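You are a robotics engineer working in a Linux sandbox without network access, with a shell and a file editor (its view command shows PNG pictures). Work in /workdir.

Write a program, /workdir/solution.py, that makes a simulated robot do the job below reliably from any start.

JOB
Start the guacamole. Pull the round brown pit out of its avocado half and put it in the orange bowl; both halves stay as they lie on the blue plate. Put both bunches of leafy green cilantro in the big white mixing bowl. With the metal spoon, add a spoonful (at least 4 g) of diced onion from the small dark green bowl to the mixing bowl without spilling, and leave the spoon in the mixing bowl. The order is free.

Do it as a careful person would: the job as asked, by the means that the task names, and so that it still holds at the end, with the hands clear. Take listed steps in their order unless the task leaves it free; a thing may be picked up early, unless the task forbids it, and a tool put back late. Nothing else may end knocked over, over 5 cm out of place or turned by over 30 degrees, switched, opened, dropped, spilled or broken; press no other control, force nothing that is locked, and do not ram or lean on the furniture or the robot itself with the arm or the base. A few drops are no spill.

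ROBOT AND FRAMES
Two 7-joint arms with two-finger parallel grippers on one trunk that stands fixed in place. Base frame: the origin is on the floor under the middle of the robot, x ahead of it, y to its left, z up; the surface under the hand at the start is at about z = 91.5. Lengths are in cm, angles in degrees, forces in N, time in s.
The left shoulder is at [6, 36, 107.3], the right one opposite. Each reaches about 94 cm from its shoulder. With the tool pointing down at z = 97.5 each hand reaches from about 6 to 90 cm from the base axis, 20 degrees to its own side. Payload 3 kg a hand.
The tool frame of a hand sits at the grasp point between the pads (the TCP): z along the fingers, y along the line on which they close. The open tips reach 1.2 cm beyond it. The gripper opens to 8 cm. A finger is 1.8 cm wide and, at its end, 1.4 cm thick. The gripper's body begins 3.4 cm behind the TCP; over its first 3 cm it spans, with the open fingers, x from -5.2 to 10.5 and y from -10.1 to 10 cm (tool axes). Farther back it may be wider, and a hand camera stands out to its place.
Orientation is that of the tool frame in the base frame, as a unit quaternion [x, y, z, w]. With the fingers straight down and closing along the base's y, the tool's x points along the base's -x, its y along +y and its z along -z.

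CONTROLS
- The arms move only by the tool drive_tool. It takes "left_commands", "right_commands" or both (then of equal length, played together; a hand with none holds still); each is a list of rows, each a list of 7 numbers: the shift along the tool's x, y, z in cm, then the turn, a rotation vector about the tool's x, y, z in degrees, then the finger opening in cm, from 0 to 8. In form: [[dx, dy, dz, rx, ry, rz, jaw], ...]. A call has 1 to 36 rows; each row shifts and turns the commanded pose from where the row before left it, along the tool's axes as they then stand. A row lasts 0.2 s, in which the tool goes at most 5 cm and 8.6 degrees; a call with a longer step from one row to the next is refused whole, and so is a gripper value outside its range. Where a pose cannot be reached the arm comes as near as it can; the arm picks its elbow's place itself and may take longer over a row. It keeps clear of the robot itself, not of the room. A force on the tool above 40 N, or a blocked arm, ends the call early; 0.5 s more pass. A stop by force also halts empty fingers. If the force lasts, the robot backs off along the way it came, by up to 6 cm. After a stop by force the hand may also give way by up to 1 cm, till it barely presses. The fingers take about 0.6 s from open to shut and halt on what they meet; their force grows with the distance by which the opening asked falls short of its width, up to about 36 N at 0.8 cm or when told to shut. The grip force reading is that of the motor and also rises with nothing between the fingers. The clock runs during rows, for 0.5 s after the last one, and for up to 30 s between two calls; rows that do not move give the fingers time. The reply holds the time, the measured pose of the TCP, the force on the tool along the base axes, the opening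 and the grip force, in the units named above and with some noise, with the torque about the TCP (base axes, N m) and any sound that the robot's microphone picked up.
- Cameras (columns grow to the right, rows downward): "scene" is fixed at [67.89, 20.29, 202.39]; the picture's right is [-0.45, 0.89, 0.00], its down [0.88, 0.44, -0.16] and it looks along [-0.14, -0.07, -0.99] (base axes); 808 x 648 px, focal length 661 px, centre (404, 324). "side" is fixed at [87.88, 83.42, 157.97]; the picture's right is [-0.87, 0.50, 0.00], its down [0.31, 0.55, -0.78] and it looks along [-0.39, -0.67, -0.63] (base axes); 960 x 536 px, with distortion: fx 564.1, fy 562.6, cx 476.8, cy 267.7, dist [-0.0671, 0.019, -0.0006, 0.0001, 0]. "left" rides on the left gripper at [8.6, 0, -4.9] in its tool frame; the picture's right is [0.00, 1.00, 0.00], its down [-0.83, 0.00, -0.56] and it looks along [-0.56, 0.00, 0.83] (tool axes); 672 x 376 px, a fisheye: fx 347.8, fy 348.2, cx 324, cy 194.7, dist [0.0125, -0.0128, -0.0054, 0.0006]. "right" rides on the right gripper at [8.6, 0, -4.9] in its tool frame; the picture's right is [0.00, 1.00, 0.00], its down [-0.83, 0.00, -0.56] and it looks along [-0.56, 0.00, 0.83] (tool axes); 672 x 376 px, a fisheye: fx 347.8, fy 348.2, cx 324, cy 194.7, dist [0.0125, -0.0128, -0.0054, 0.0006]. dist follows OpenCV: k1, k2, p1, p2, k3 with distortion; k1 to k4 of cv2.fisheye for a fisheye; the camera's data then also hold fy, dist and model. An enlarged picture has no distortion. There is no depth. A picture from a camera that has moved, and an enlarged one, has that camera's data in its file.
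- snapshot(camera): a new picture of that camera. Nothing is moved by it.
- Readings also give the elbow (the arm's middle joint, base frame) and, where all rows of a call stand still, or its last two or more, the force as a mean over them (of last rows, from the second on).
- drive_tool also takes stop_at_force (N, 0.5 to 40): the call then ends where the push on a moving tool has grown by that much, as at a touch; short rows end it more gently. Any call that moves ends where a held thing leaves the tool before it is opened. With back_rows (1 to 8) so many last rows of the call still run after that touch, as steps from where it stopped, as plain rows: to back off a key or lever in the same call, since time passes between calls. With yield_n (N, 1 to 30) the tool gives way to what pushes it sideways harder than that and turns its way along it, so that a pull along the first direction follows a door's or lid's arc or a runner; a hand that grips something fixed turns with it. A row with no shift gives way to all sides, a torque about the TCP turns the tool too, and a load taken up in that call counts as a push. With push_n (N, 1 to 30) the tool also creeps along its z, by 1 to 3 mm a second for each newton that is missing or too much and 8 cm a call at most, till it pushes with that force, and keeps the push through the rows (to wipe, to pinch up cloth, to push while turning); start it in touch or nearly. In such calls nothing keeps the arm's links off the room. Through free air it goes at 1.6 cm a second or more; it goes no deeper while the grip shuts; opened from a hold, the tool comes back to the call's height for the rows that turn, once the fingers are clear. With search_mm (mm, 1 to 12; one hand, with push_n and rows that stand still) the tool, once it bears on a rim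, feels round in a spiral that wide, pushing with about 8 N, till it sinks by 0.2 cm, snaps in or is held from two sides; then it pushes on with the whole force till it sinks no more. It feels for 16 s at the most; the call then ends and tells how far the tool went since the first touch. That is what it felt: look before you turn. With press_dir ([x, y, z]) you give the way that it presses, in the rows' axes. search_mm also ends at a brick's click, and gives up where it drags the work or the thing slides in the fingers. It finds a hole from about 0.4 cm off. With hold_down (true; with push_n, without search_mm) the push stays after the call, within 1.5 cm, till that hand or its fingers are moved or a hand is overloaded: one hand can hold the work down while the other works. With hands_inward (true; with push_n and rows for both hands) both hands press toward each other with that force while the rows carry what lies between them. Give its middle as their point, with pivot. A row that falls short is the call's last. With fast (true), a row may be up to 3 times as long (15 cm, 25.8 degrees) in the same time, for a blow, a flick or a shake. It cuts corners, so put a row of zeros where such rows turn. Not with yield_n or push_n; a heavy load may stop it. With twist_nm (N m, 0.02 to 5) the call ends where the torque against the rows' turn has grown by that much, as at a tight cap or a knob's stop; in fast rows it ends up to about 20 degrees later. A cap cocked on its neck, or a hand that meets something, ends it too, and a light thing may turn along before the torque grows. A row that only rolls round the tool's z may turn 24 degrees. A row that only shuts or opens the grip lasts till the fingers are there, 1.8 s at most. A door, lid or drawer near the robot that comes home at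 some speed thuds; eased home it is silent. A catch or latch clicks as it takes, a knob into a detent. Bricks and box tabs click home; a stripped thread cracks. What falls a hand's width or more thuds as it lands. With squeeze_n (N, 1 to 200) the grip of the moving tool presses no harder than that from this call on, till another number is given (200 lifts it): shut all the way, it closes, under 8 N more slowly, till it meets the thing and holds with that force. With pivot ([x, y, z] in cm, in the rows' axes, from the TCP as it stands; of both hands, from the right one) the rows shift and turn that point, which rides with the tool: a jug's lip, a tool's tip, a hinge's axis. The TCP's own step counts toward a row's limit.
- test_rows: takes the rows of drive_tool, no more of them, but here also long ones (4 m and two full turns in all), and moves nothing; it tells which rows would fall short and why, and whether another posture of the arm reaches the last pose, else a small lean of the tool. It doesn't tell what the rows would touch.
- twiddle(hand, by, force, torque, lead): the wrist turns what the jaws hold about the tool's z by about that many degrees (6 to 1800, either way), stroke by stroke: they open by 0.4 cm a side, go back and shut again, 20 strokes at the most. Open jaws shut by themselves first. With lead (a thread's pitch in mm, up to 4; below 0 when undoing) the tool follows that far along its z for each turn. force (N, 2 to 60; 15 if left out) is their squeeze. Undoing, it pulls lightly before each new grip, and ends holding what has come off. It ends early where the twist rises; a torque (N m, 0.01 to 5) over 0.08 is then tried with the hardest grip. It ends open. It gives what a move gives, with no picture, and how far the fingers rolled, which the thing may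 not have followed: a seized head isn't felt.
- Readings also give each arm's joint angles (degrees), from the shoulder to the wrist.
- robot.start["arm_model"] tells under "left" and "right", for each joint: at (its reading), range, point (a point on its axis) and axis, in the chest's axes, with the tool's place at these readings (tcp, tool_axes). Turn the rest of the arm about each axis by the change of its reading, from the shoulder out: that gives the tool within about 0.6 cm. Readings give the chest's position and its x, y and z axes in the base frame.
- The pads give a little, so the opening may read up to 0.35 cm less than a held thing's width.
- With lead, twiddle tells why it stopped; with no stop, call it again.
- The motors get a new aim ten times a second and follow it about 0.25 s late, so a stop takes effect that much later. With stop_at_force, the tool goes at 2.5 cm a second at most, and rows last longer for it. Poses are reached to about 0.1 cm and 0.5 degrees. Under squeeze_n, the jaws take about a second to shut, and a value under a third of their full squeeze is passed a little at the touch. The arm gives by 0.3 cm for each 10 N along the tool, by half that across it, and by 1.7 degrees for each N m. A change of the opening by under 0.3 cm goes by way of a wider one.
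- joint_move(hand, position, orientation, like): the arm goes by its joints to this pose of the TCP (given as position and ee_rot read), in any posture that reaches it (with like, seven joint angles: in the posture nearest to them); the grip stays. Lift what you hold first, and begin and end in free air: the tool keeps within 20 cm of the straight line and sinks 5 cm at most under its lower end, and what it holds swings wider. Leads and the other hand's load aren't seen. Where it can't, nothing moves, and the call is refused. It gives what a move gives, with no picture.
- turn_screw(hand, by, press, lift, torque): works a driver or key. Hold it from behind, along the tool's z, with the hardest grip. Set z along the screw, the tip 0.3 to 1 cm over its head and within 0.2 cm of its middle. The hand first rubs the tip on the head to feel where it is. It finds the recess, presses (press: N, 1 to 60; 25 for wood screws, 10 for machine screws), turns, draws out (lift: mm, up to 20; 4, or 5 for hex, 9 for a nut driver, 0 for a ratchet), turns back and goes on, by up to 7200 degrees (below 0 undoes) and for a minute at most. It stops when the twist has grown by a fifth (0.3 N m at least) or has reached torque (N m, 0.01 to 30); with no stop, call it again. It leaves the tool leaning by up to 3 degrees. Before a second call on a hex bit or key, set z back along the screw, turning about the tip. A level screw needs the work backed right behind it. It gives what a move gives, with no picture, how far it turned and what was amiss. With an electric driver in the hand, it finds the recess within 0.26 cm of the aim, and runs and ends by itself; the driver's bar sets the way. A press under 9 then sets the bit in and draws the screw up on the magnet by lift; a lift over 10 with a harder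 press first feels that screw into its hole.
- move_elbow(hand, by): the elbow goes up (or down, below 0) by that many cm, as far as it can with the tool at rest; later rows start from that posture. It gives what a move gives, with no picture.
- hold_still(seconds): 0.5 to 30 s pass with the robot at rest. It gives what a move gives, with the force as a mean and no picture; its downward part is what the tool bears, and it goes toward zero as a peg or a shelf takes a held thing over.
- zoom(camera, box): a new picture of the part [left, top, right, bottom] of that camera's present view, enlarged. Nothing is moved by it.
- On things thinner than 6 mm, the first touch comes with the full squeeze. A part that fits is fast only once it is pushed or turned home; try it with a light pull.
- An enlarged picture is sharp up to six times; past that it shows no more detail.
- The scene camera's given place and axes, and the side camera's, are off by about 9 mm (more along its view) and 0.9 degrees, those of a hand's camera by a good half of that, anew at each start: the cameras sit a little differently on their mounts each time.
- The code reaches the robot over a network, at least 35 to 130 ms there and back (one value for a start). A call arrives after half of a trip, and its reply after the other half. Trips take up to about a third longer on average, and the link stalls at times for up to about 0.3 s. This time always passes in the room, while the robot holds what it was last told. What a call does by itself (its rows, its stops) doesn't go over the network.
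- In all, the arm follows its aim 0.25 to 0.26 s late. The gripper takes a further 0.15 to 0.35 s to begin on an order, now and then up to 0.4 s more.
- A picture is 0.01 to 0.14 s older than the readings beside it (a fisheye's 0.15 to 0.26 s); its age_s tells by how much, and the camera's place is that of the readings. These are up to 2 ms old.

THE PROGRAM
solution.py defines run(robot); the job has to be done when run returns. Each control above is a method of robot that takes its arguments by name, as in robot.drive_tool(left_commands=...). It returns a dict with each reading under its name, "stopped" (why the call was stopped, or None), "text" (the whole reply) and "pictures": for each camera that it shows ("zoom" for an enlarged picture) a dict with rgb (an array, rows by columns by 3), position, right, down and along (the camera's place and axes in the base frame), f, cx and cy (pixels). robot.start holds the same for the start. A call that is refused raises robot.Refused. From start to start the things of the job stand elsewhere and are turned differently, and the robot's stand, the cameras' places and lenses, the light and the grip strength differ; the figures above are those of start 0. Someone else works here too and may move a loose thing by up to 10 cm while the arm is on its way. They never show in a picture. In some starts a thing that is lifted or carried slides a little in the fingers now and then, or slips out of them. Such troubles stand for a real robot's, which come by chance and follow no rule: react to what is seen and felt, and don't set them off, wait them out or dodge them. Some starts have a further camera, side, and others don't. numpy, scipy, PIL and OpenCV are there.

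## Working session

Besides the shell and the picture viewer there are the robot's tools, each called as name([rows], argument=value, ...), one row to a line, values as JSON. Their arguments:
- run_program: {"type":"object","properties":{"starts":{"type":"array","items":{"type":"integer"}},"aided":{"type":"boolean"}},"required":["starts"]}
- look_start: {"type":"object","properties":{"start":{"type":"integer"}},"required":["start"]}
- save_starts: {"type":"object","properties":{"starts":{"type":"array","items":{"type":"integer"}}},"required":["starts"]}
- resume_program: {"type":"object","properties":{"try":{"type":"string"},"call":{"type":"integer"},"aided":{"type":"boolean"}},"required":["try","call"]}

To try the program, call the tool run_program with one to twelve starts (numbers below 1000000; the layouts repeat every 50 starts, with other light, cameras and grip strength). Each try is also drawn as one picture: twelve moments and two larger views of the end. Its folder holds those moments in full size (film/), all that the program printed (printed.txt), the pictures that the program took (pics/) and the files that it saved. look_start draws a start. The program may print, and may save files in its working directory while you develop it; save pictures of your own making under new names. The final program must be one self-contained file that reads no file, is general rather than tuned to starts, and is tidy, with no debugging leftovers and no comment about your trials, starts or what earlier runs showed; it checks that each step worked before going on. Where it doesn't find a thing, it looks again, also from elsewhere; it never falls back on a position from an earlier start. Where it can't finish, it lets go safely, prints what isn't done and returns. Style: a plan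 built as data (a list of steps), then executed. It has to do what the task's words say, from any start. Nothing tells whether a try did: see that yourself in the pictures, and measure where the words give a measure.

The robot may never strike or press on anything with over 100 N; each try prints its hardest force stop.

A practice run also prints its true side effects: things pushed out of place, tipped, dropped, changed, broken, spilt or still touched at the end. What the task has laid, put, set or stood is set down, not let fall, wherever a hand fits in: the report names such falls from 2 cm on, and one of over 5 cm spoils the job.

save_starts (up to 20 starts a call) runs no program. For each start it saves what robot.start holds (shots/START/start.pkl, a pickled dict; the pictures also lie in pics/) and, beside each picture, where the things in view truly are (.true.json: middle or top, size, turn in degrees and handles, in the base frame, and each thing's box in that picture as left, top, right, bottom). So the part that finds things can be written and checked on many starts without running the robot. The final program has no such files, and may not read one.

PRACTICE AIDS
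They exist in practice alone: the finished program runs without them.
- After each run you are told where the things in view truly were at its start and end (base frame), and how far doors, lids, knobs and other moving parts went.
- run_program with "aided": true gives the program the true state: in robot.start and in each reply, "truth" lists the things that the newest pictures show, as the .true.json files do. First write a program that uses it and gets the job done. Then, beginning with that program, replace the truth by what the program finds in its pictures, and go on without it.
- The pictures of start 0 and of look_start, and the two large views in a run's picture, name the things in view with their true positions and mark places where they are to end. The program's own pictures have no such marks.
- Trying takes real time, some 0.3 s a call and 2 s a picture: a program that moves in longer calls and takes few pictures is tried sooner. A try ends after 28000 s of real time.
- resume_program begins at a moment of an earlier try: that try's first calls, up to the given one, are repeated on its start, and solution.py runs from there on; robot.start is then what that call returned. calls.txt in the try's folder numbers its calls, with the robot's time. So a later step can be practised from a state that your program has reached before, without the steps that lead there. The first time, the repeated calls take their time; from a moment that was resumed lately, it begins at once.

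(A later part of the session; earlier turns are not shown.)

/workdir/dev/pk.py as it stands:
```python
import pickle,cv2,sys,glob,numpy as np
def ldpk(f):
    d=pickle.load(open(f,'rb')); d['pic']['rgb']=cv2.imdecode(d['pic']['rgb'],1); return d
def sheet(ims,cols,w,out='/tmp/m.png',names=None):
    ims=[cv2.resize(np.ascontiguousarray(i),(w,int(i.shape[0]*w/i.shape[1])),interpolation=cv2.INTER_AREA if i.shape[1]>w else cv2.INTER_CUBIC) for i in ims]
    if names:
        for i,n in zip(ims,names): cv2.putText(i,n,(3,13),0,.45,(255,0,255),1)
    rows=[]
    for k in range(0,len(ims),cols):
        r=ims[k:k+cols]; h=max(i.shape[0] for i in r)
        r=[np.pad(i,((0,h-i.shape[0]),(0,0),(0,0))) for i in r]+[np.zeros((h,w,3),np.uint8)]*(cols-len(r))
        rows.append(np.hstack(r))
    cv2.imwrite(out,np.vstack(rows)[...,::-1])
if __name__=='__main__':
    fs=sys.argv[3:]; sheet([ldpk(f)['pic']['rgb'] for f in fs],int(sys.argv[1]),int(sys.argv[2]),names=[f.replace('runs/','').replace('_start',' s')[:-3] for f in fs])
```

run_program(starts=[2,3,4,6,7,10,13,20], aided=true)

```text
start 2: the program ran to its end; ended at 202 s after 112 calls; force stops 0; side effects: cilantro bunch was let fall 3 cm into its place; cilantro bunch was let fall 4 cm into its place; picture: runs/021_start2/film.png
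truly, at the start (base frame, cm): avocado pit middle [77.0, 40.2, 95.3], turned 180.0 degrees; serving bowl middle [54.2, 49.3, 94.3], turned 89.0 degrees; cilantro bunch middle [69.8, -21.5, 96.7], turned -180.0 degrees; mixing bowl middle [77.0, 19.5, 96.3], turned -180.0 degrees; cilantro bunch middle [69.1, -27.1, 97.3], turned 180.0 degrees; spoon middle [43.5, 19.8, 92.4], turned 71.0 degrees; onion prep bowl middle [59.5, 17.0, 94.0], turned -180.0 degrees; cutting board middle [72.4, -19.0, 92.5], turned -179.0 degrees; red onion middle [82.5, -14.7, 96.8], turned -160.0 degrees; lime half middle [65.4, -32.8, 94.8], turned -140.0 degrees; pepper shaker middle [83.6, -25.3, 98.0], turned -95.0 degrees; lime half middle [71.8, -33.4, 94.8], turned -180.0 degrees; salt shaker middle [80.6, -31.2, 98.0], turned -95.0 degrees
truly, at the end (base frame, cm): avocado pit middle [54.1, 49.3, 94.1], turned -180.0 degrees; serving bowl middle [54.2, 49.3, 94.3], turned 89.0 degrees; cilantro bunch middle [71.5, 20.7, 97.2], turned -134.0 degrees; mixing bowl middle [77.0, 19.5, 96.3], turned 180.0 degrees; cilantro bunch middle [76.7, 12.9, 99.3], turned -148.0 degrees; spoon middle [76.1, 18.3, 96.4], turned 43.0 degrees; onion prep bowl middle [59.5, 17.0, 94.0], turned 180.0 degrees
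truly, parts that move: kettle switch turns from 0 (shut) to 14 (open) degrees: 0 at the start, 0 to 0 on the way, 0 at the end; dishwasher power button slides from 0 (shut) to 2 (open) mm: -0 at the start, -0 to -0 on the way, -0 at the end; dishwasher start button slides from 0 (shut) to 2 (open) mm: -0 at the start, -0 to -0 on the way, -0 at the end; kettle lid turns from 0 (shut) to 82 (open) degrees: -0 at the start, -0 to -0 on the way, -0 at the end
psi 38
flesh [75.8 40.  93.6] pit [76.9 40.3 97.2]
spoon [73.7, 17.0, 97.9] 34
[([72.0, 20.2, 97.3], 98), ([69.1, -27.1, 97.3], 0)]
[([71.5, 20.7, 97.2], 106), ([76.7, 12.9, 99.3], 80)]

start 3: the program ran to its end; ended at 214 s after 113 calls; force stops 0; side effects: none; picture: runs/021_start3/film.png
truly, at the start (base frame, cm): avocado pit middle [77.0, 35.2, 95.3], turned 180.0 degrees; serving bowl middle [51.5, 39.0, 94.3], turned -13.0 degrees; cilantro bunch middle [69.8, -26.5, 96.7], turned 180.0 degrees; mixing bowl middle [77.0, 14.5, 96.3], turned 180.0 degrees; cilantro bunch middle [69.1, -32.1, 97.3], turned 180.0 degrees; spoon middle [41.9, 15.7, 92.4], turned -88.0 degrees; onion prep bowl middle [59.5, 12.0, 94.0], turned 180.0 degrees; unpitted avocado flesh middle [75.8, 35.0, 93.6], turned -172.0 degrees
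truly, at the end (base frame, cm): avocado pit middle [51.4, 38.8, 94.1], turned 180.0 degrees; serving bowl middle [51.5, 39.0, 94.3], turned -13.0 degrees; cilantro bunch middle [71.1, 16.2, 97.5], turned -138.0 degrees; mixing bowl middle [77.0, 14.5, 96.3], turned 180.0 degrees; cilantro bunch middle [77.4, 10.3, 100.2], turned -162.0 degrees; spoon middle [75.7, 13.9, 96.5], turned 37.0 degrees; onion prep bowl middle [59.4, 11.9, 94.0], turned -180.0 degrees; lime half middle [65.4, -37.8, 94.8], turned -140.0 degrees
truly, parts that move: kettle switch turns from 0 (shut) to 14 (open) degrees: 0 at the start, 0 to 0 on the way, 0 at the end; dishwasher start button slides from 0 (shut) to 2 (open) mm: -0 at the start, -0 to -0 on the way, -0 at the end; dishwasher power button slides from 0 (shut) to 2 (open) mm: -0 at the start, -0 to -0 on the way, -0 at the end; kettle lid turns from 0 (shut) to 82 (open) degrees: -0 at the start, -0 to -0 on the way, -0 at the end
psi 36
flesh [75.8 35.  93.6] pit [77.  35.2 97.1]
spoon [75.6, 14.0, 96.5] 27
[([73.3, 16.4, 99.4], 53), ([69.0, -32.2, 97.3], 0)]
[([71.1, 16.2, 97.5], 99), ([77.4, 10.3, 100.2], 39)]

start 4: the program crashed; ended at 105 s after 57 calls; force stops 0; side effects: none; picture: runs/021_start4/film.png
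truly, at the start (base frame, cm): avocado pit middle [77.0, 30.2, 95.3], turned 180.0 degrees; serving bowl middle [52.3, 40.2, 94.3], turned 21.0 degrees; cilantro bunch middle [69.8, -31.5, 96.7], turned 180.0 degrees; mixing bowl middle [77.0, 9.5, 96.3], turned 180.0 degrees; cilantro bunch middle [69.1, -37.1, 97.3], turned 180.0 degrees; spoon middle [49.0, 13.0, 92.4], turned -90.0 degrees; onion prep bowl middle [58.5, 7.4, 94.0], turned -92.0 degrees; unpitted avocado flesh middle [75.8, 30.0, 93.6], turned -172.0 degrees; avocado skin middle [75.8, 30.0, 93.5], turned -172.0 degrees; pitted avocado flesh middle [75.9, 38.0, 93.6], turned 12.0 degrees; avocado skin middle [75.9, 38.0, 93.5], turned 12.0 degrees; blue plate middle [76.0, 34.0, 92.5], turned 180.0 degrees; cutting board middle [72.3, -29.0, 92.5], turned -179.0 degrees
truly, at the end (base frame, cm): avocado pit middle [52.3, 40.2, 94.1], turned -180.0 degrees; serving bowl middle [52.3, 40.2, 94.3], turned 21.0 degrees; cilantro bunch middle [69.8, -31.5, 96.7], turned 180.0 degrees; mixing bowl middle [77.0, 9.5, 96.3], turned 180.0 degrees; cilantro bunch middle [69.1, -37.1, 97.3], turned 180.0 degrees; spoon middle [49.8, 8.1, 92.4], turned -82.0 degrees; onion prep bowl middle [58.5, 7.4, 94.0], turned -92.0 degrees; kettle switch middle [90.7, -6.2, 95.3], turned to 0.0 degrees (shut 0.0, open 14.0); unpitted avocado flesh middle [75.8, 30.0, 93.6], turned -172.0 degrees; avocado skin middle [75.8, 30.0, 93.5], turned -172.0 degrees; red tub lid middle [95.0, 11.5, 92.0], turned -172.0 degrees; blue plate middle [76.0, 34.0, 92.5], turned 180.0 degrees; kettle lid middle [101.7, -6.5, 111.0], turned to -0.0 degrees (shut 0.0, open 82.0); electric kettle middle [99.9, -9.6, 102.5], turned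 -120.0 degrees; red onion middle [82.5, -24.7, 96.8], turned -160.0 degrees; pitted avocado flesh middle [75.9, 38.0, 93.6], turned 12.0 degrees
truly, parts that move: cutlery drawer slides from 0 (shut) to 360 (open) mm: 0 at the start, 0 to 0 on the way, 0 at the end; kettle switch turns from 0 (shut) to 14 (open) degrees: 0 at the start, 0 to 0 on the way, 0 at the end; dishwasher start button slides from 0 (shut) to 2 (open) mm: -0 at the start, -0 to -0 on the way, -0 at the end; kettle lid turns from 0 (shut) to 82 (open) degrees: -0 at the start, -0 to -0 on the way, -0 at the end
psi 32
flesh [75.8 30.  93.6] pit [77.  30.2 97.2]
FAILED spoon the left hand can't reach [ 70.   5. 106.] 102.7 [ 71.29   6.04 106.04] [ 35.1  -48.01 126.34]
Traceback (most recent call last):
  File "solution.py", line 382, in run
    try: f()
         ~^^
  File "solution.py", line 355, in spoon
    h.follow([P(m,*w) for w in smooth_path([(-1.5,3.5,66),(0,10,40),(4,14,0)],10)])
    ~~~~~~~~^^^^^^^^^^^^^^^^^^^^^^^^^^^^^^^^^^^^^^^^^^^^^^^^^^^^^^^^^^^^^^^^^^^^^^^
  File "solution.py", line 201, in follow
    raise Failed(f"the {self.side} hand can't reach {np.round(path[-1][0])}")
<run_path>.Failed: the left hand can't reach [ 70.   5. 106.]

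During handling of the above exception, another exception occurred:

Traceback (most recent call last):
  File "solution.py", line 385, in run
    for x in (L,R): say(x,x.side); x.open(); x.park()
                                             ~~~~~~^^
  File "solution.py", line 257, in park
    self.travel(self.shoulder + [29, 12 * self.sign, 19], 180, 0)
    ~~~~~~~~~~~^^^^^^^^^^^^^^^^^^^^^^^^^^^^^^^^^^^^^^^^^^^^^^^^^^
  File "solution.py", line 221, in travel
    self.move(at_height(self.position, SAFE_Z), step=step)
    ~~~~~~~~~^^^^^^^^^^^^^^^^^^^^^^^^^^^^^^^^^^^^^^^^^^^^^
  File "solution.py", line 215, in move
    return self.follow(self.line(goal, yaw, self.tilt if tilt is None else tilt, step),
           ~~~~~~~~~~~^^^^^^^^^^^^^^^^^^^^^^^^^^^^^^^^^^^^^^^^^^^^^^^^^^^^^^^^^^^^^^^^^
  File "solution.py", line 201, in follow
    raise Failed(f"the {self.side} hand can't reach {np.round(path[-1][0])}")
<run_path>.Failed: the left hand can't reach [ 71.   6. 110.]

start 6: the program ran to its end; ended at 209 s after 112 calls; force stops 0; side effects: none; picture: runs/021_start6/film.png
truly, at the start (base frame, cm): avocado pit middle [72.0, 35.2, 95.3], turned 180.0 degrees; serving bowl middle [50.0, 38.0, 94.3], turned -180.0 degrees; cilantro bunch middle [64.8, -26.5, 96.7], turned -180.0 degrees; mixing bowl middle [72.0, 14.5, 96.3], turned -180.0 degrees; cilantro bunch middle [64.1, -32.1, 97.3], turned 180.0 degrees; spoon middle [40.3, 10.3, 92.4], turned -119.0 degrees; onion prep bowl middle [54.5, 12.0, 94.0], turned -180.0 degrees
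truly, at the end (base frame, cm): avocado pit middle [50.0, 38.0, 94.1], turned -180.0 degrees; serving bowl middle [50.0, 38.0, 94.3], turned -180.0 degrees; cilantro bunch middle [68.8, 16.1, 99.8], turned -149.0 degrees; mixing bowl middle [72.0, 14.5, 96.3], turned 180.0 degrees; cilantro bunch middle [71.7, 11.7, 100.3], turned -145.0 degrees; spoon middle [40.3, 10.3, 92.4], turned -119.0 degrees; onion prep bowl middle [54.5, 12.0, 94.0], turned 180.0 degrees; lime half middle [60.4, -37.8, 94.8], turned -140.0 degrees; avocado middle [50.0, 75.0, 94.7], turned 180.0 degrees
truly, parts that move: kettle switch turns from 0 (shut) to 14 (open) degrees: 0 at the start, 0 to 0 on the way, 0 at the end; dishwasher power button slides from 0 (shut) to 2 (open) mm: -0 at the start, -0 to -0 on the way, -0 at the end; dishwasher start button slides from 0 (shut) to 2 (open) mm: -0 at the start, -0 to -0 on the way, -0 at the end; kettle lid turns from 0 (shut) to 82 (open) degrees: -0 at the start, -0 to -0 on the way, -0 at the end
psi 38
flesh [70.8 35.  93.6] pit [72.  35.2 97.1]
spoon [40.3, 10.3, 92.4] 0
[([69.3, 15.6, 99.7], 30), ([64.0, -32.3, 97.3], 0)]
[([68.8, 16.1, 99.8], 31), ([71.7, 11.7, 100.3], 38)]

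start 7: the program ran to its end; ended at 205 s after 112 calls; force stops 0; side effects: none; picture: runs/021_start7/film.png
truly, at the start (base frame, cm): avocado pit middle [72.0, 35.2, 95.3], turned 180.0 degrees; serving bowl middle [45.2, 31.8, 94.3], turned -20.0 degrees; cilantro bunch middle [64.8, -26.5, 96.7], turned -180.0 degrees; mixing bowl middle [72.0, 14.5, 96.3], turned -180.0 degrees; cilantro bunch middle [64.1, -32.1, 97.3], turned 180.0 degrees; spoon middle [40.9, 8.5, 92.4], turned 111.0 degrees; onion prep bowl middle [54.5, 12.0, 94.0], turned -180.0 degrees; unpitted avocado flesh middle [70.8, 35.0, 93.6], turned -172.0 degrees; pitted avocado flesh middle [70.9, 43.0, 93.6], turned 12.0 degrees; avocado skin middle [70.8, 35.0, 93.5], turned -172.0 degrees; avocado skin middle [70.9, 43.0, 93.5], turned 12.0 degrees; blue plate middle [71.0, 39.0, 92.5], turned 180.0 degrees
truly, at the end (base frame, cm): avocado pit middle [45.2, 31.6, 94.1], turned -180.0 degrees; serving bowl middle [45.2, 31.8, 94.3], turned -20.0 degrees; cilantro bunch middle [68.9, 16.0, 99.8], turned -148.0 degrees; mixing bowl middle [72.0, 14.5, 96.3], turned 180.0 degrees; cilantro bunch middle [73.8, 12.1, 100.8], turned -142.0 degrees; spoon middle [71.4, 12.8, 96.5], turned 33.0 degrees; onion prep bowl middle [54.5, 12.0, 94.0], turned -180.0 degrees; lime half middle [60.4, -37.8, 94.8], turned -140.0 degrees; avocado middle [50.0, 75.0, 94.7], turned 180.0 degrees
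truly, parts that move: kettle switch turns from 0 (shut) to 14 (open) degrees: 0 at the start, 0 to 0 on the way, 0 at the end; dishwasher power button slides from 0 (shut) to 2 (open) mm: -0 at the start, -0 to -0 on the way, -0 at the end; dishwasher start button slides from 0 (shut) to 2 (open) mm: -0 at the start, -0 to -0 on the way, -0 at the end; kettle lid turns from 0 (shut) to 82 (open) degrees: -0 at the start, -0 to -0 on the way, -0 at the end
psi 38
flesh [70.9 35.  93.7] pit [72.1 35.2 97.1]
spoon [71.4, 12.8, 96.5] 27
[([69.1, 15.7, 99.7], 30), ([64.0, -32.3, 97.3], 0)]
[([68.9, 16.0, 99.8], 30), ([73.8, 12.1, 100.8], 29)]

start 10: the program ran to its end; ended at 200 s after 115 calls; force stops 0; side effects: cilantro was dropped, not set down; cilantro bunch was let fall 7 cm into its place; picture: runs/021_start10/film.png
truly, at the start (base frame, cm): avocado pit middle [77.0, 35.2, 95.3], turned 180.0 degrees; serving bowl middle [53.4, 45.5, 94.3], turned 143.0 degrees; cilantro bunch middle [69.8, -26.5, 96.7], turned 180.0 degrees; mixing bowl middle [77.0, 14.5, 96.3], turned 180.0 degrees; cilantro bunch middle [69.1, -32.1, 97.3], turned 180.0 degrees; spoon middle [48.4, 13.7, 92.4], turned 84.0 degrees; onion prep bowl middle [59.5, 12.0, 94.0], turned 180.0 degrees
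truly, at the end (base frame, cm): avocado pit middle [53.3, 45.3, 94.1], turned 180.0 degrees; serving bowl middle [53.4, 45.5, 94.3], turned 143.0 degrees; cilantro bunch middle [74.6, 15.5, 99.7], turned -150.0 degrees; mixing bowl middle [77.0, 14.5, 96.3], turned 180.0 degrees; cilantro bunch middle [77.7, 11.6, 100.2], turned -148.0 degrees; spoon middle [48.5, 13.7, 92.4], turned 84.0 degrees; onion prep bowl middle [59.5, 12.0, 94.0], turned -180.0 degrees; lime half middle [65.4, -37.8, 94.8], turned -140.0 degrees
truly, parts that move: kettle switch turns from 0 (shut) to 14 (open) degrees: 0 at the start, 0 to 0 on the way, 0 at the end; kettle lid turns from 0 (shut) to 82 (open) degrees: -0 at the start, -0 to -0 on the way, -0 at the end
psi 36
flesh [75.8 35.  93.6] pit [77.  35.2 97.2]
spoon [48.5, 13.7, 92.4] 4
[([74.6, 15.5, 99.7], 30), ([69.0, -32.2, 97.3], 0)]
FAILED herbs the right hand stopped in row 10 (right hand): the held thing left the tool; the commanded pose is now the measured one 117.2 [ 34.85  48.08 126.32] [ 76.91  10.47 106.84]

start 13: the program ran to its end; ended at 186 s after 104 calls; force stops 0; side effects: cilantro bunch was let fall 3 cm into its place; picture: runs/021_start13/film.png
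truly, at the start (base frame, cm): avocado pit middle [75.8, -26.0, 95.3], turned 135.0 degrees; serving bowl middle [63.0, -2.1, 94.3], turned -26.0 degrees; cilantro bunch middle [27.1, -64.6, 96.7], turned 135.0 degrees; mixing bowl middle [61.2, -40.7, 96.3], turned 135.0 degrees; cilantro bunch middle [22.6, -68.0, 97.3], turned 135.0 degrees; spoon middle [41.6, -16.4, 92.4], turned -108.0 degrees; onion prep bowl middle [47.0, -30.1, 94.0], turned 135.0 degrees; red onion middle [40.9, -68.7, 96.8], turned 155.0 degrees; cutting board middle [30.7, -64.6, 92.5], turned 136.0 degrees
truly, at the end (base frame, cm): avocado pit middle [62.9, -1.9, 94.1], turned 160.0 degrees; serving bowl middle [63.0, -2.1, 94.3], turned -26.0 degrees; cilantro bunch middle [63.8, -35.8, 97.2], turned 121.0 degrees; mixing bowl middle [61.2, -40.7, 96.3], turned 135.0 degrees; cilantro bunch middle [22.8, -68.4, 97.3], turned 134.0 degrees; spoon middle [60.0, -39.4, 96.4], turned -72.0 degrees; onion prep bowl middle [47.0, -30.1, 94.0], turned 135.0 degrees; red onion middle [40.9, -68.7, 96.8], turned 155.0 degrees; cutting board middle [30.7, -64.6, 92.5], turned 136.0 degrees; pepper shaker middle [34.2, -77.0, 98.0], turned -140.0 degrees; kettle lid middle [67.4, -69.4, 111.0], turned to -0.0 degrees (shut 0.0, open 82.0); kettle switch middle [59.7, -61.4, 95.3], turned to 0.0 degrees (shut 0.0, open 14.0); lime half middle [16.0, -69.4, 94.8], turned 175.0 degrees; salt shaker middle [27.9, -79.1, 98.0], turned -140.0 degrees; lime half middle [20.1, -74.4, 94.8], turned 135.0 degrees
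truly, parts that move: kettle lid turns from 0 (shut) to 82 (open) degrees: -0 at the start, -0 to -0 on the way, -0 at the end; kettle switch turns from 0 (shut) to 14 (open) degrees: 0 at the start, 0 to 0 on the way, 0 at the end; dishwasher power button slides from 0 (shut) to 2 (open) mm: -0 at the start, -0 to -0 on the way, -0 at the end; dishwasher start button slides from 0 (shut) to 2 (open) mm: -0 at the start, -0 to -0 on the way, -0 at the end
psi -64
flesh [ 74.7 -25.2  93.6] pit [ 75.6 -25.9  97.1]
spoon [60.4, -38.7, 97.0] 31
[([63.8, -35.8, 97.2], 120), ([22.6, -68.0, 97.3], 0)]
FAILED herbs the right hand stopped in row 4 (right hand): the held thing left the tool; the commanded pose is now the measured one 173.6 [ 22.4  -67.13 100.44] [ 22.4  -67.13 100.44]

start 20: the program crashed; ended at 99 s after 55 calls; force stops 0; side effects: none; picture: runs/021_start20/film.png
truly, at the start (base frame, cm): avocado pit middle [77.0, 25.2, 95.3], turned 180.0 degrees; serving bowl middle [52.9, 31.4, 94.3], turned 121.0 degrees; cilantro bunch middle [69.8, -36.5, 96.7], turned -180.0 degrees; mixing bowl middle [77.0, 4.5, 96.3], turned -180.0 degrees; cilantro bunch middle [69.1, -42.1, 97.3], turned 180.0 degrees; spoon middle [52.4, 11.5, 92.4], turned 177.0 degrees; onion prep bowl middle [59.5, 2.0, 94.0], turned -180.0 degrees; unpitted avocado flesh middle [75.8, 25.0, 93.6], turned -172.0 degrees; avocado skin middle [75.8, 25.0, 93.5], turned -172.0 degrees; pitted avocado flesh middle [75.9, 33.0, 93.6], turned 12.0 degrees; avocado skin middle [75.9, 33.0, 93.5], turned 12.0 degrees; blue plate middle [76.0, 29.0, 92.5], turned 180.0 degrees; cutting board middle [72.4, -34.0, 92.5], turned -179.0 degrees; red onion middle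 [82.5, -29.7, 96.8], turned -160.0 degrees; lime half middle [65.4, -47.8, 94.8], turned -140.0 degrees; pepper shaker middle [83.6, -40.3, 98.0], turned -95.0 degrees
truly, at the end (base frame, cm): avocado pit middle [52.9, 31.3, 94.1], turned -180.0 degrees; serving bowl middle [52.9, 31.4, 94.3], turned 121.0 degrees; cilantro bunch middle [69.8, -36.5, 96.7], turned -180.0 degrees; mixing bowl middle [77.0, 4.5, 96.3], turned -180.0 degrees; cilantro bunch middle [69.1, -42.1, 97.3], turned 180.0 degrees; spoon middle [52.4, 11.5, 92.4], turned 177.0 degrees; onion prep bowl middle [59.5, 2.0, 94.0], turned 180.0 degrees; kettle switch middle [90.7, -11.2, 95.3], turned to 0.0 degrees (shut 0.0, open 14.0); unpitted avocado flesh middle [75.8, 25.1, 93.6], turned -172.0 degrees; avocado skin middle [75.9, 25.1, 93.5], turned -172.0 degrees; red tub lid middle [95.0, 6.5, 92.0], turned -172.0 degrees; blue plate middle [76.0, 29.0, 92.5], turned -180.0 degrees; electric kettle middle [99.9, -14.5, 102.5], turned -120.0 degrees; kettle lid middle [101.7, -11.4, 111.0], turned to -0.0 degrees (shut 0.0, open 82.0); red onion middle [82.5, -29.7, 96.8], turned -160.0 degrees; pitted avocado flesh middle [75.9, 33.0, 93.6], turned 12.0 degrees
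truly, parts that move: kettle switch turns from 0 (shut) to 14 (open) degrees: 0 at the start, 0 to 0 on the way, 0 at the end; kettle lid turns from 0 (shut) to 82 (open) degrees: -0 at the start, -0 to -0 on the way, -0 at the end
psi 30
flesh [75.8 25.1 93.6] pit [76.9 25.2 97.2]
FAILED spoon the left hand can't reach [ 72.   1. 106.] 96.1 [ 70.56   0.73 105.35] [ 35.   -48.01 126.28]
Traceback (most recent call last):
  File "solution.py", line 382, in run
    try: f()
         ~^^
  File "solution.py", line 354, in spoon
    h.follow([P(m,*w) for w in smooth_path([(2.5,12.3,-3),(2,8,18),(1.2,5,31),(.3,3.2,42),(-.7,3,55),(-1.5,3.5,66)],22)],stop_at_force=6)
    ~~~~~~~~^^^^^^^^^^^^^^^^^^^^^^^^^^^^^^^^^^^^^^^^^^^^^^^^^^^^^^^^^^^^^^^^^^^^^^^^^^^^^^^^^^^^^^^^^^^^^^^^^^^^^^^^^^^^^^^^^^^^^^^^^^^^^
  File "solution.py", line 201, in follow
    raise Failed(f"the {self.side} hand can't reach {np.round(path[-1][0])}")
<run_path>.Failed: the left hand can't reach [ 72.   1. 106.]

During handling of the above exception, another exception occurred:

Traceback (most recent call last):
  File "solution.py", line 385, in run
    for x in (L,R): say(x,x.side); x.open(); x.park()
                                             ~~~~~~^^
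  File "solution.py", line 257, in park
    self.travel(self.shoulder + [29, 12 * self.sign, 19], 180, 0)
    ~~~~~~~~~~~^^^^^^^^^^^^^^^^^^^^^^^^^^^^^^^^^^^^^^^^^^^^^^^^^^
  File "solution.py", line 221, in travel
    self.move(at_height(self.position, SAFE_Z), step=step)
    ~~~~~~~~~^^^^^^^^^^^^^^^^^^^^^^^^^^^^^^^^^^^^^^^^^^^^^
  File "solution.py", line 215, in move
    return self.follow(self.line(goal, yaw, self.tilt if tilt is None else tilt, step),
           ~~~~~~~~~~~^^^^^^^^^^^^^^^^^^^^^^^^^^^^^^^^^^^^^^^^^^^^^^^^^^^^^^^^^^^^^^^^^
  File "solution.py", line 201, in follow
    raise Failed(f"the {self.side} hand can't reach {np.round(path[-1][0])}")
<run_path>.Failed: the left hand can't reach [ 71.   1. 110.]
```

```bash
cd /workdir; for s in 2 4 6 10 20 13; do echo == $s; grep -v -e '^press' -e '^pit' -e '^shut' runs/021_start$s/log.txt | cut -c1-130; done; python3 dev/pk.py 4 420 runs/021_start{4,6,10,20}/v*spoonshut.pk runs/021_start10/v*herb{near1,up1,over1}.pk runs/021_start13/v*herbnear1.pk
```

```text
== 2
spoon hover 53.6 [ 42.6   16.89 101.08] w 2.94 F [-0.5, 0.4, 0.0] [ 10 -13  29 142 -29  65 -54]
spoon shut 60.1 [42.72 16.67 93.12] w 0.91 F [0.3, -0.5, 0.2] [  9  -2  30 144 -38  57 -43]
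onion hover 65.8 [ 51.54  10.46 105.77] w 0.91 F [-0.1, -0.4, -0.3] [ 10  -7  27 132 -40  51 -80]
scooped False 77.0 [51.47 10.68 97.04] w 0.91 F [0.1, 0.6, -0.3] [ 18   2  19 135 -56  47 -64]
laid False 104.0 [ 71.66  15.43 100.64] w 0.91 F [0.5, 0.6, -0.2] [  -2   31   24   87  -11   66 -118]
herb down True 137.0 [ 68.53 -19.16  97.91] w 7.99 F [-0.3, 0.6, 0.5] [  27   15  -15  126  -35    7 -133]
herb shut 142.5 [ 68.5  -19.15  98.01] w 4.75 F [0.0, -0.6, 0.2] [  26   15  -14  126  -35    7 -133]
over 149.9 [ 72.87  20.44 109.99] w 4.75 F [-0.3, -0.2, -0.3] [  34   49   12   54  -14   43 -172]
herb set True 154.6 [ 72.73  20.55 102.04] w 4.72 F [0.1, 0.2, 0.3] [  35   51    9   61  -14   33 -171]
herb down False 171.1 [ 68.55 -26.85  97.24] w 8.01 F [0.1, -0.3, -0.4] [  18   14  -14  130  -29    1 -145]
herb shut 175.9 [ 68.55 -26.86  97.36] w 6.04 F [0.4, -0.4, -0.2] [  18   14  -13  130  -29    1 -145]
over 184.0 [ 76.98  15.42 109.76] w 6.04 F [-0.7, 0.1, -0.2] [  29   50   12   53  -11   43 -178]
herb set True 188.4 [ 76.88  15.43 102.33] w 5.97 F [0.0, 0.6, 0.1] [  30   52   10   60  -10   34 -178]
== 4
spoon hover 56.9 [ 49.02  15.96 101.05] w 3.0 F [0.2, 0.1, -0.1] [  2 -10  15 143  51  49  71]
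spoon shut 63.2 [48.94 15.91 93.3 ] w 0.01 F [-0.4, 1.0, 0.5] [  3   0  15 144  58  40  61]
onion hover 74.8 [ 49.64   1.92 105.83] w 0.01 F [-0.1, 0.9, -0.2] [ 16   0  30 125 -42  56 -76]
scooped False 86.0 [49.87  2.01 96.92] w 0.01 F [0.1, -0.3, -0.7] [ 26   8  20 128 -56  51 -63]
left 102.7 [ 71.29   6.04 106.04] w 0.01 F [-0.4, 0.3, -0.2] [   9   61   30   28   -1  110 -120]
== 6
spoon hover 54.8 [ 41.8   12.89 101.15] w 3.05 F [0.5, -0.3, 0.1] [  9 -13  12 144  43  63  56]
spoon shut 60.5 [41.81 12.88 94.58] w 0.0 F [-0.3, 0.1, -0.7] [ 10  -5  12 146  46  54  50]
onion hover 70.5 [ 46.39   5.58 105.74] w 0.0 F [-0.4, 0.5, 0.9] [ 23  -7  23 132 -39  58 -74]
scooped False 81.6 [46.46  5.71 97.02] w 0.0 F [0.2, 0.3, -0.3] [ 29   2  17 135 -51  52 -60]
laid False 109.4 [ 66.73  10.35 100.36] w 0.0 F [0.4, 0.0, -0.3] [   5   25   21   96   -8   62 -115]
herb down True 141.9 [ 63.52 -24.21  97.46] w 7.98 F [-0.6, 0.4, -0.5] [  38    8  -26  132   -2   22 -165]
herb shut 146.5 [ 63.5  -24.19  97.62] w 4.86 F [0.2, 1.1, 1.0] [  38    8  -26  132   -2   22 -165]
over 154.1 [ 67.8   15.42 110.04] w 4.86 F [0.0, -0.5, 0.0] [  44   43   -8   54    5   68 -180]
herb set True 159.1 [ 67.94  15.46 100.93] w 4.83 F [-0.3, -0.4, -0.5] [  45   45   -9   66    7   56 -181]
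herb down False 176.3 [ 63.35 -32.05  97.4 ] w 8.0 F [0.6, -0.5, 0.4] [  40    7  -36  134    7   20 -181]
herb shut 181.9 [ 63.34 -32.06  97.57] w 5.98 F [-0.9, -0.3, -0.2] [  40    6  -36  134    6   20 -181]
over 189.9 [ 71.98  10.35 109.99] w 5.98 F [0.5, 0.4, -1.1] [  44   45  -18   52   14   70 -188]
herb set True 194.4 [ 72.11  10.41 102.38] w 5.9 F [0.2, -0.6, -1.2] [  45   46  -16   62   14   60 -188]
== 10
spoon hover 53.2 [ 48.06  10.73 101.05] w 3.06 F [-0.3, 0.0, 0.3] [ 18   6  24 120 -31  78 -41]
spoon shut 59.3 [48.06 10.72 93.93] w 0.02 F [-0.2, -0.5, 2.9] [ 18  13  24 123 -35  71 -35]
onion hover 65.2 [ 51.22   5.81 105.71] w 0.02 F [0.2, 0.2, 0.1] [ 18  -2  24 127 -42  56 -77]
scooped False 76.3 [51.29  6.03 97.06] w 0.02 F [-0.2, 0.0, -0.4] [ 26   6  16 130 -54  50 -63]
laid False 104.4 [ 71.51  10.68 100.49] w 0.02 F [0.4, 0.0, 0.7] [   3   33   22   84  -11   67 -117]
herb down True 136.7 [ 68.58 -24.1   97.51] w 8.0 F [-0.3, -0.6, 0.6] [  24   14  -13  126   -8   14 -162]
herb shut 141.5 [ 68.54 -24.2   97.78] w 4.9 F [0.4, 0.3, 2.2] [  24   14  -13  126   -8   14 -162]
over 149.1 [ 73.25  15.5  110.19] w 4.9 F [0.0, 0.1, -0.2] [  35   47    4   51   -4   56 -177]
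herb set True 154.2 [ 73.27  15.57 100.98] w 4.78 F [0.1, -0.7, 0.7] [  36   49    2   62   -3   44 -177]
herb down False 171.3 [ 68.34 -31.88  97.44] w 7.94 F [-0.5, -0.2, 0.2] [  21   12  -16  130    5   10 -179]
herb shut 175.8 [ 68.37 -31.88  97.56] w 6.05 F [0.7, -0.7, 1.0] [  21   12  -16  130    5   11 -179]
over 183.8 [ 76.89  10.39 110.09] w 6.05 F [-0.8, 0.4, -0.6] [  33   47    0   52    1   56 -183]
left 117.2 [ 34.85  48.08 126.32] w 2.2 F [-0.7, -1.1, 0.3] [-15 -43  -5 128  -3  94 -19]
right 186.3 [ 76.91  10.47 106.84] w 5.54 F [-0.8, 0.6, 0.5] [  33   47    0   56    1   52 -183]
== 20
spoon hover 55.4 [ 55.32  11.35 101.05] w 3.04 F [0.1, 0.7, 0.5] [ 9 26 16 92  6 96 22]
spoon shut 61.2 [55.36 11.33 94.64] w 0.0 F [0.5, 0.4, -0.7] [10 30 15 95  5 89 21]
onion hover 69.8 [ 50.41  -3.09 105.86] w 0.0 F [0.3, -0.5, 0.4] [ 17   7  34 116 -46  60 -75]
scooped False 81.0 [50.77 -3.09 97.15] w 0.0 F [0.2, 0.0, -0.4] [ 27  15  23 119 -56  55 -63]
left 96.1 [ 70.56   0.73 105.35] w 0.0 F [-0.8, -0.1, -1.1] [  16   64   31   22   -8  108 -119]
== 13
spoon hover 60.2 [ 42.51 -13.53 101.  ] w 3.02 F [0.5, 0.2, 0.0] [ 40   1   0 125 -18  84 -26]
spoon shut 66.8 [ 42.56 -13.68  93.02] w 0.89 F [-1.3, 0.3, 2.9] [ 39   8   0 129 -19  74 -23]
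onion hover 72.6 [ 42.4  -21.04 105.58] w 0.89 F [0.4, 0.2, -0.5] [ 43 -22  -6 146 -39  69 -60]
scooped False 83.8 [ 42.33 -20.97  97.15] w 0.9 F [-0.6, -0.5, -0.2] [ 42 -13  -6 150 -46  60 -49]
laid False 110.3 [ 58.14 -34.75 100.5 ] w 0.82 F [0.5, 0.5, 0.3] [  28    1  -28  128    3   53 -117]
herb down True 130.2 [ 27.91 -62.03  97.5 ] w 7.95 F [-0.6, 0.4, 0.5] [  -5  -58  -59  171  -69   47 -141]
herb shut 135.3 [ 27.91 -62.    97.67] w 4.89 F [-0.9, 0.9, 1.0] [  -6  -59  -59  171  -68   47 -142]
over 143.3 [ 62.88 -36.98 110.05] w 4.77 F [0.4, -0.6, 0.4] [  33    3  -34  111    2   66 -119]
herb set True 148.0 [ 62.93 -36.91 102.17] w 4.77 F [0.1, 0.1, -0.5] [  31    8  -33  118    5   55 -121]
herb down True 165.2 [ 22.41 -67.18  99.16] w 7.98 F [-0.8, -0.6, -0.1] [ -12  -65  -63  167  -67   53 -155]
herb shut 172.3 [ 22.46 -67.02  99.35] w 3.69 F [-0.6, -0.2, 0.6] [ -12  -65  -62  167  -67   53 -155]
left 4.2 [ 34.99  48.05 126.33] w 7.99 F [-0.1, 0.1, -0.3] [ 26 -51 -27 127 -21 100   4]
right 173.6 [ 22.4  -67.13 100.44] w 2.89 F [-0.6, 0.5, -0.1] [ -13  -66  -61  167  -65   55 -156]
```

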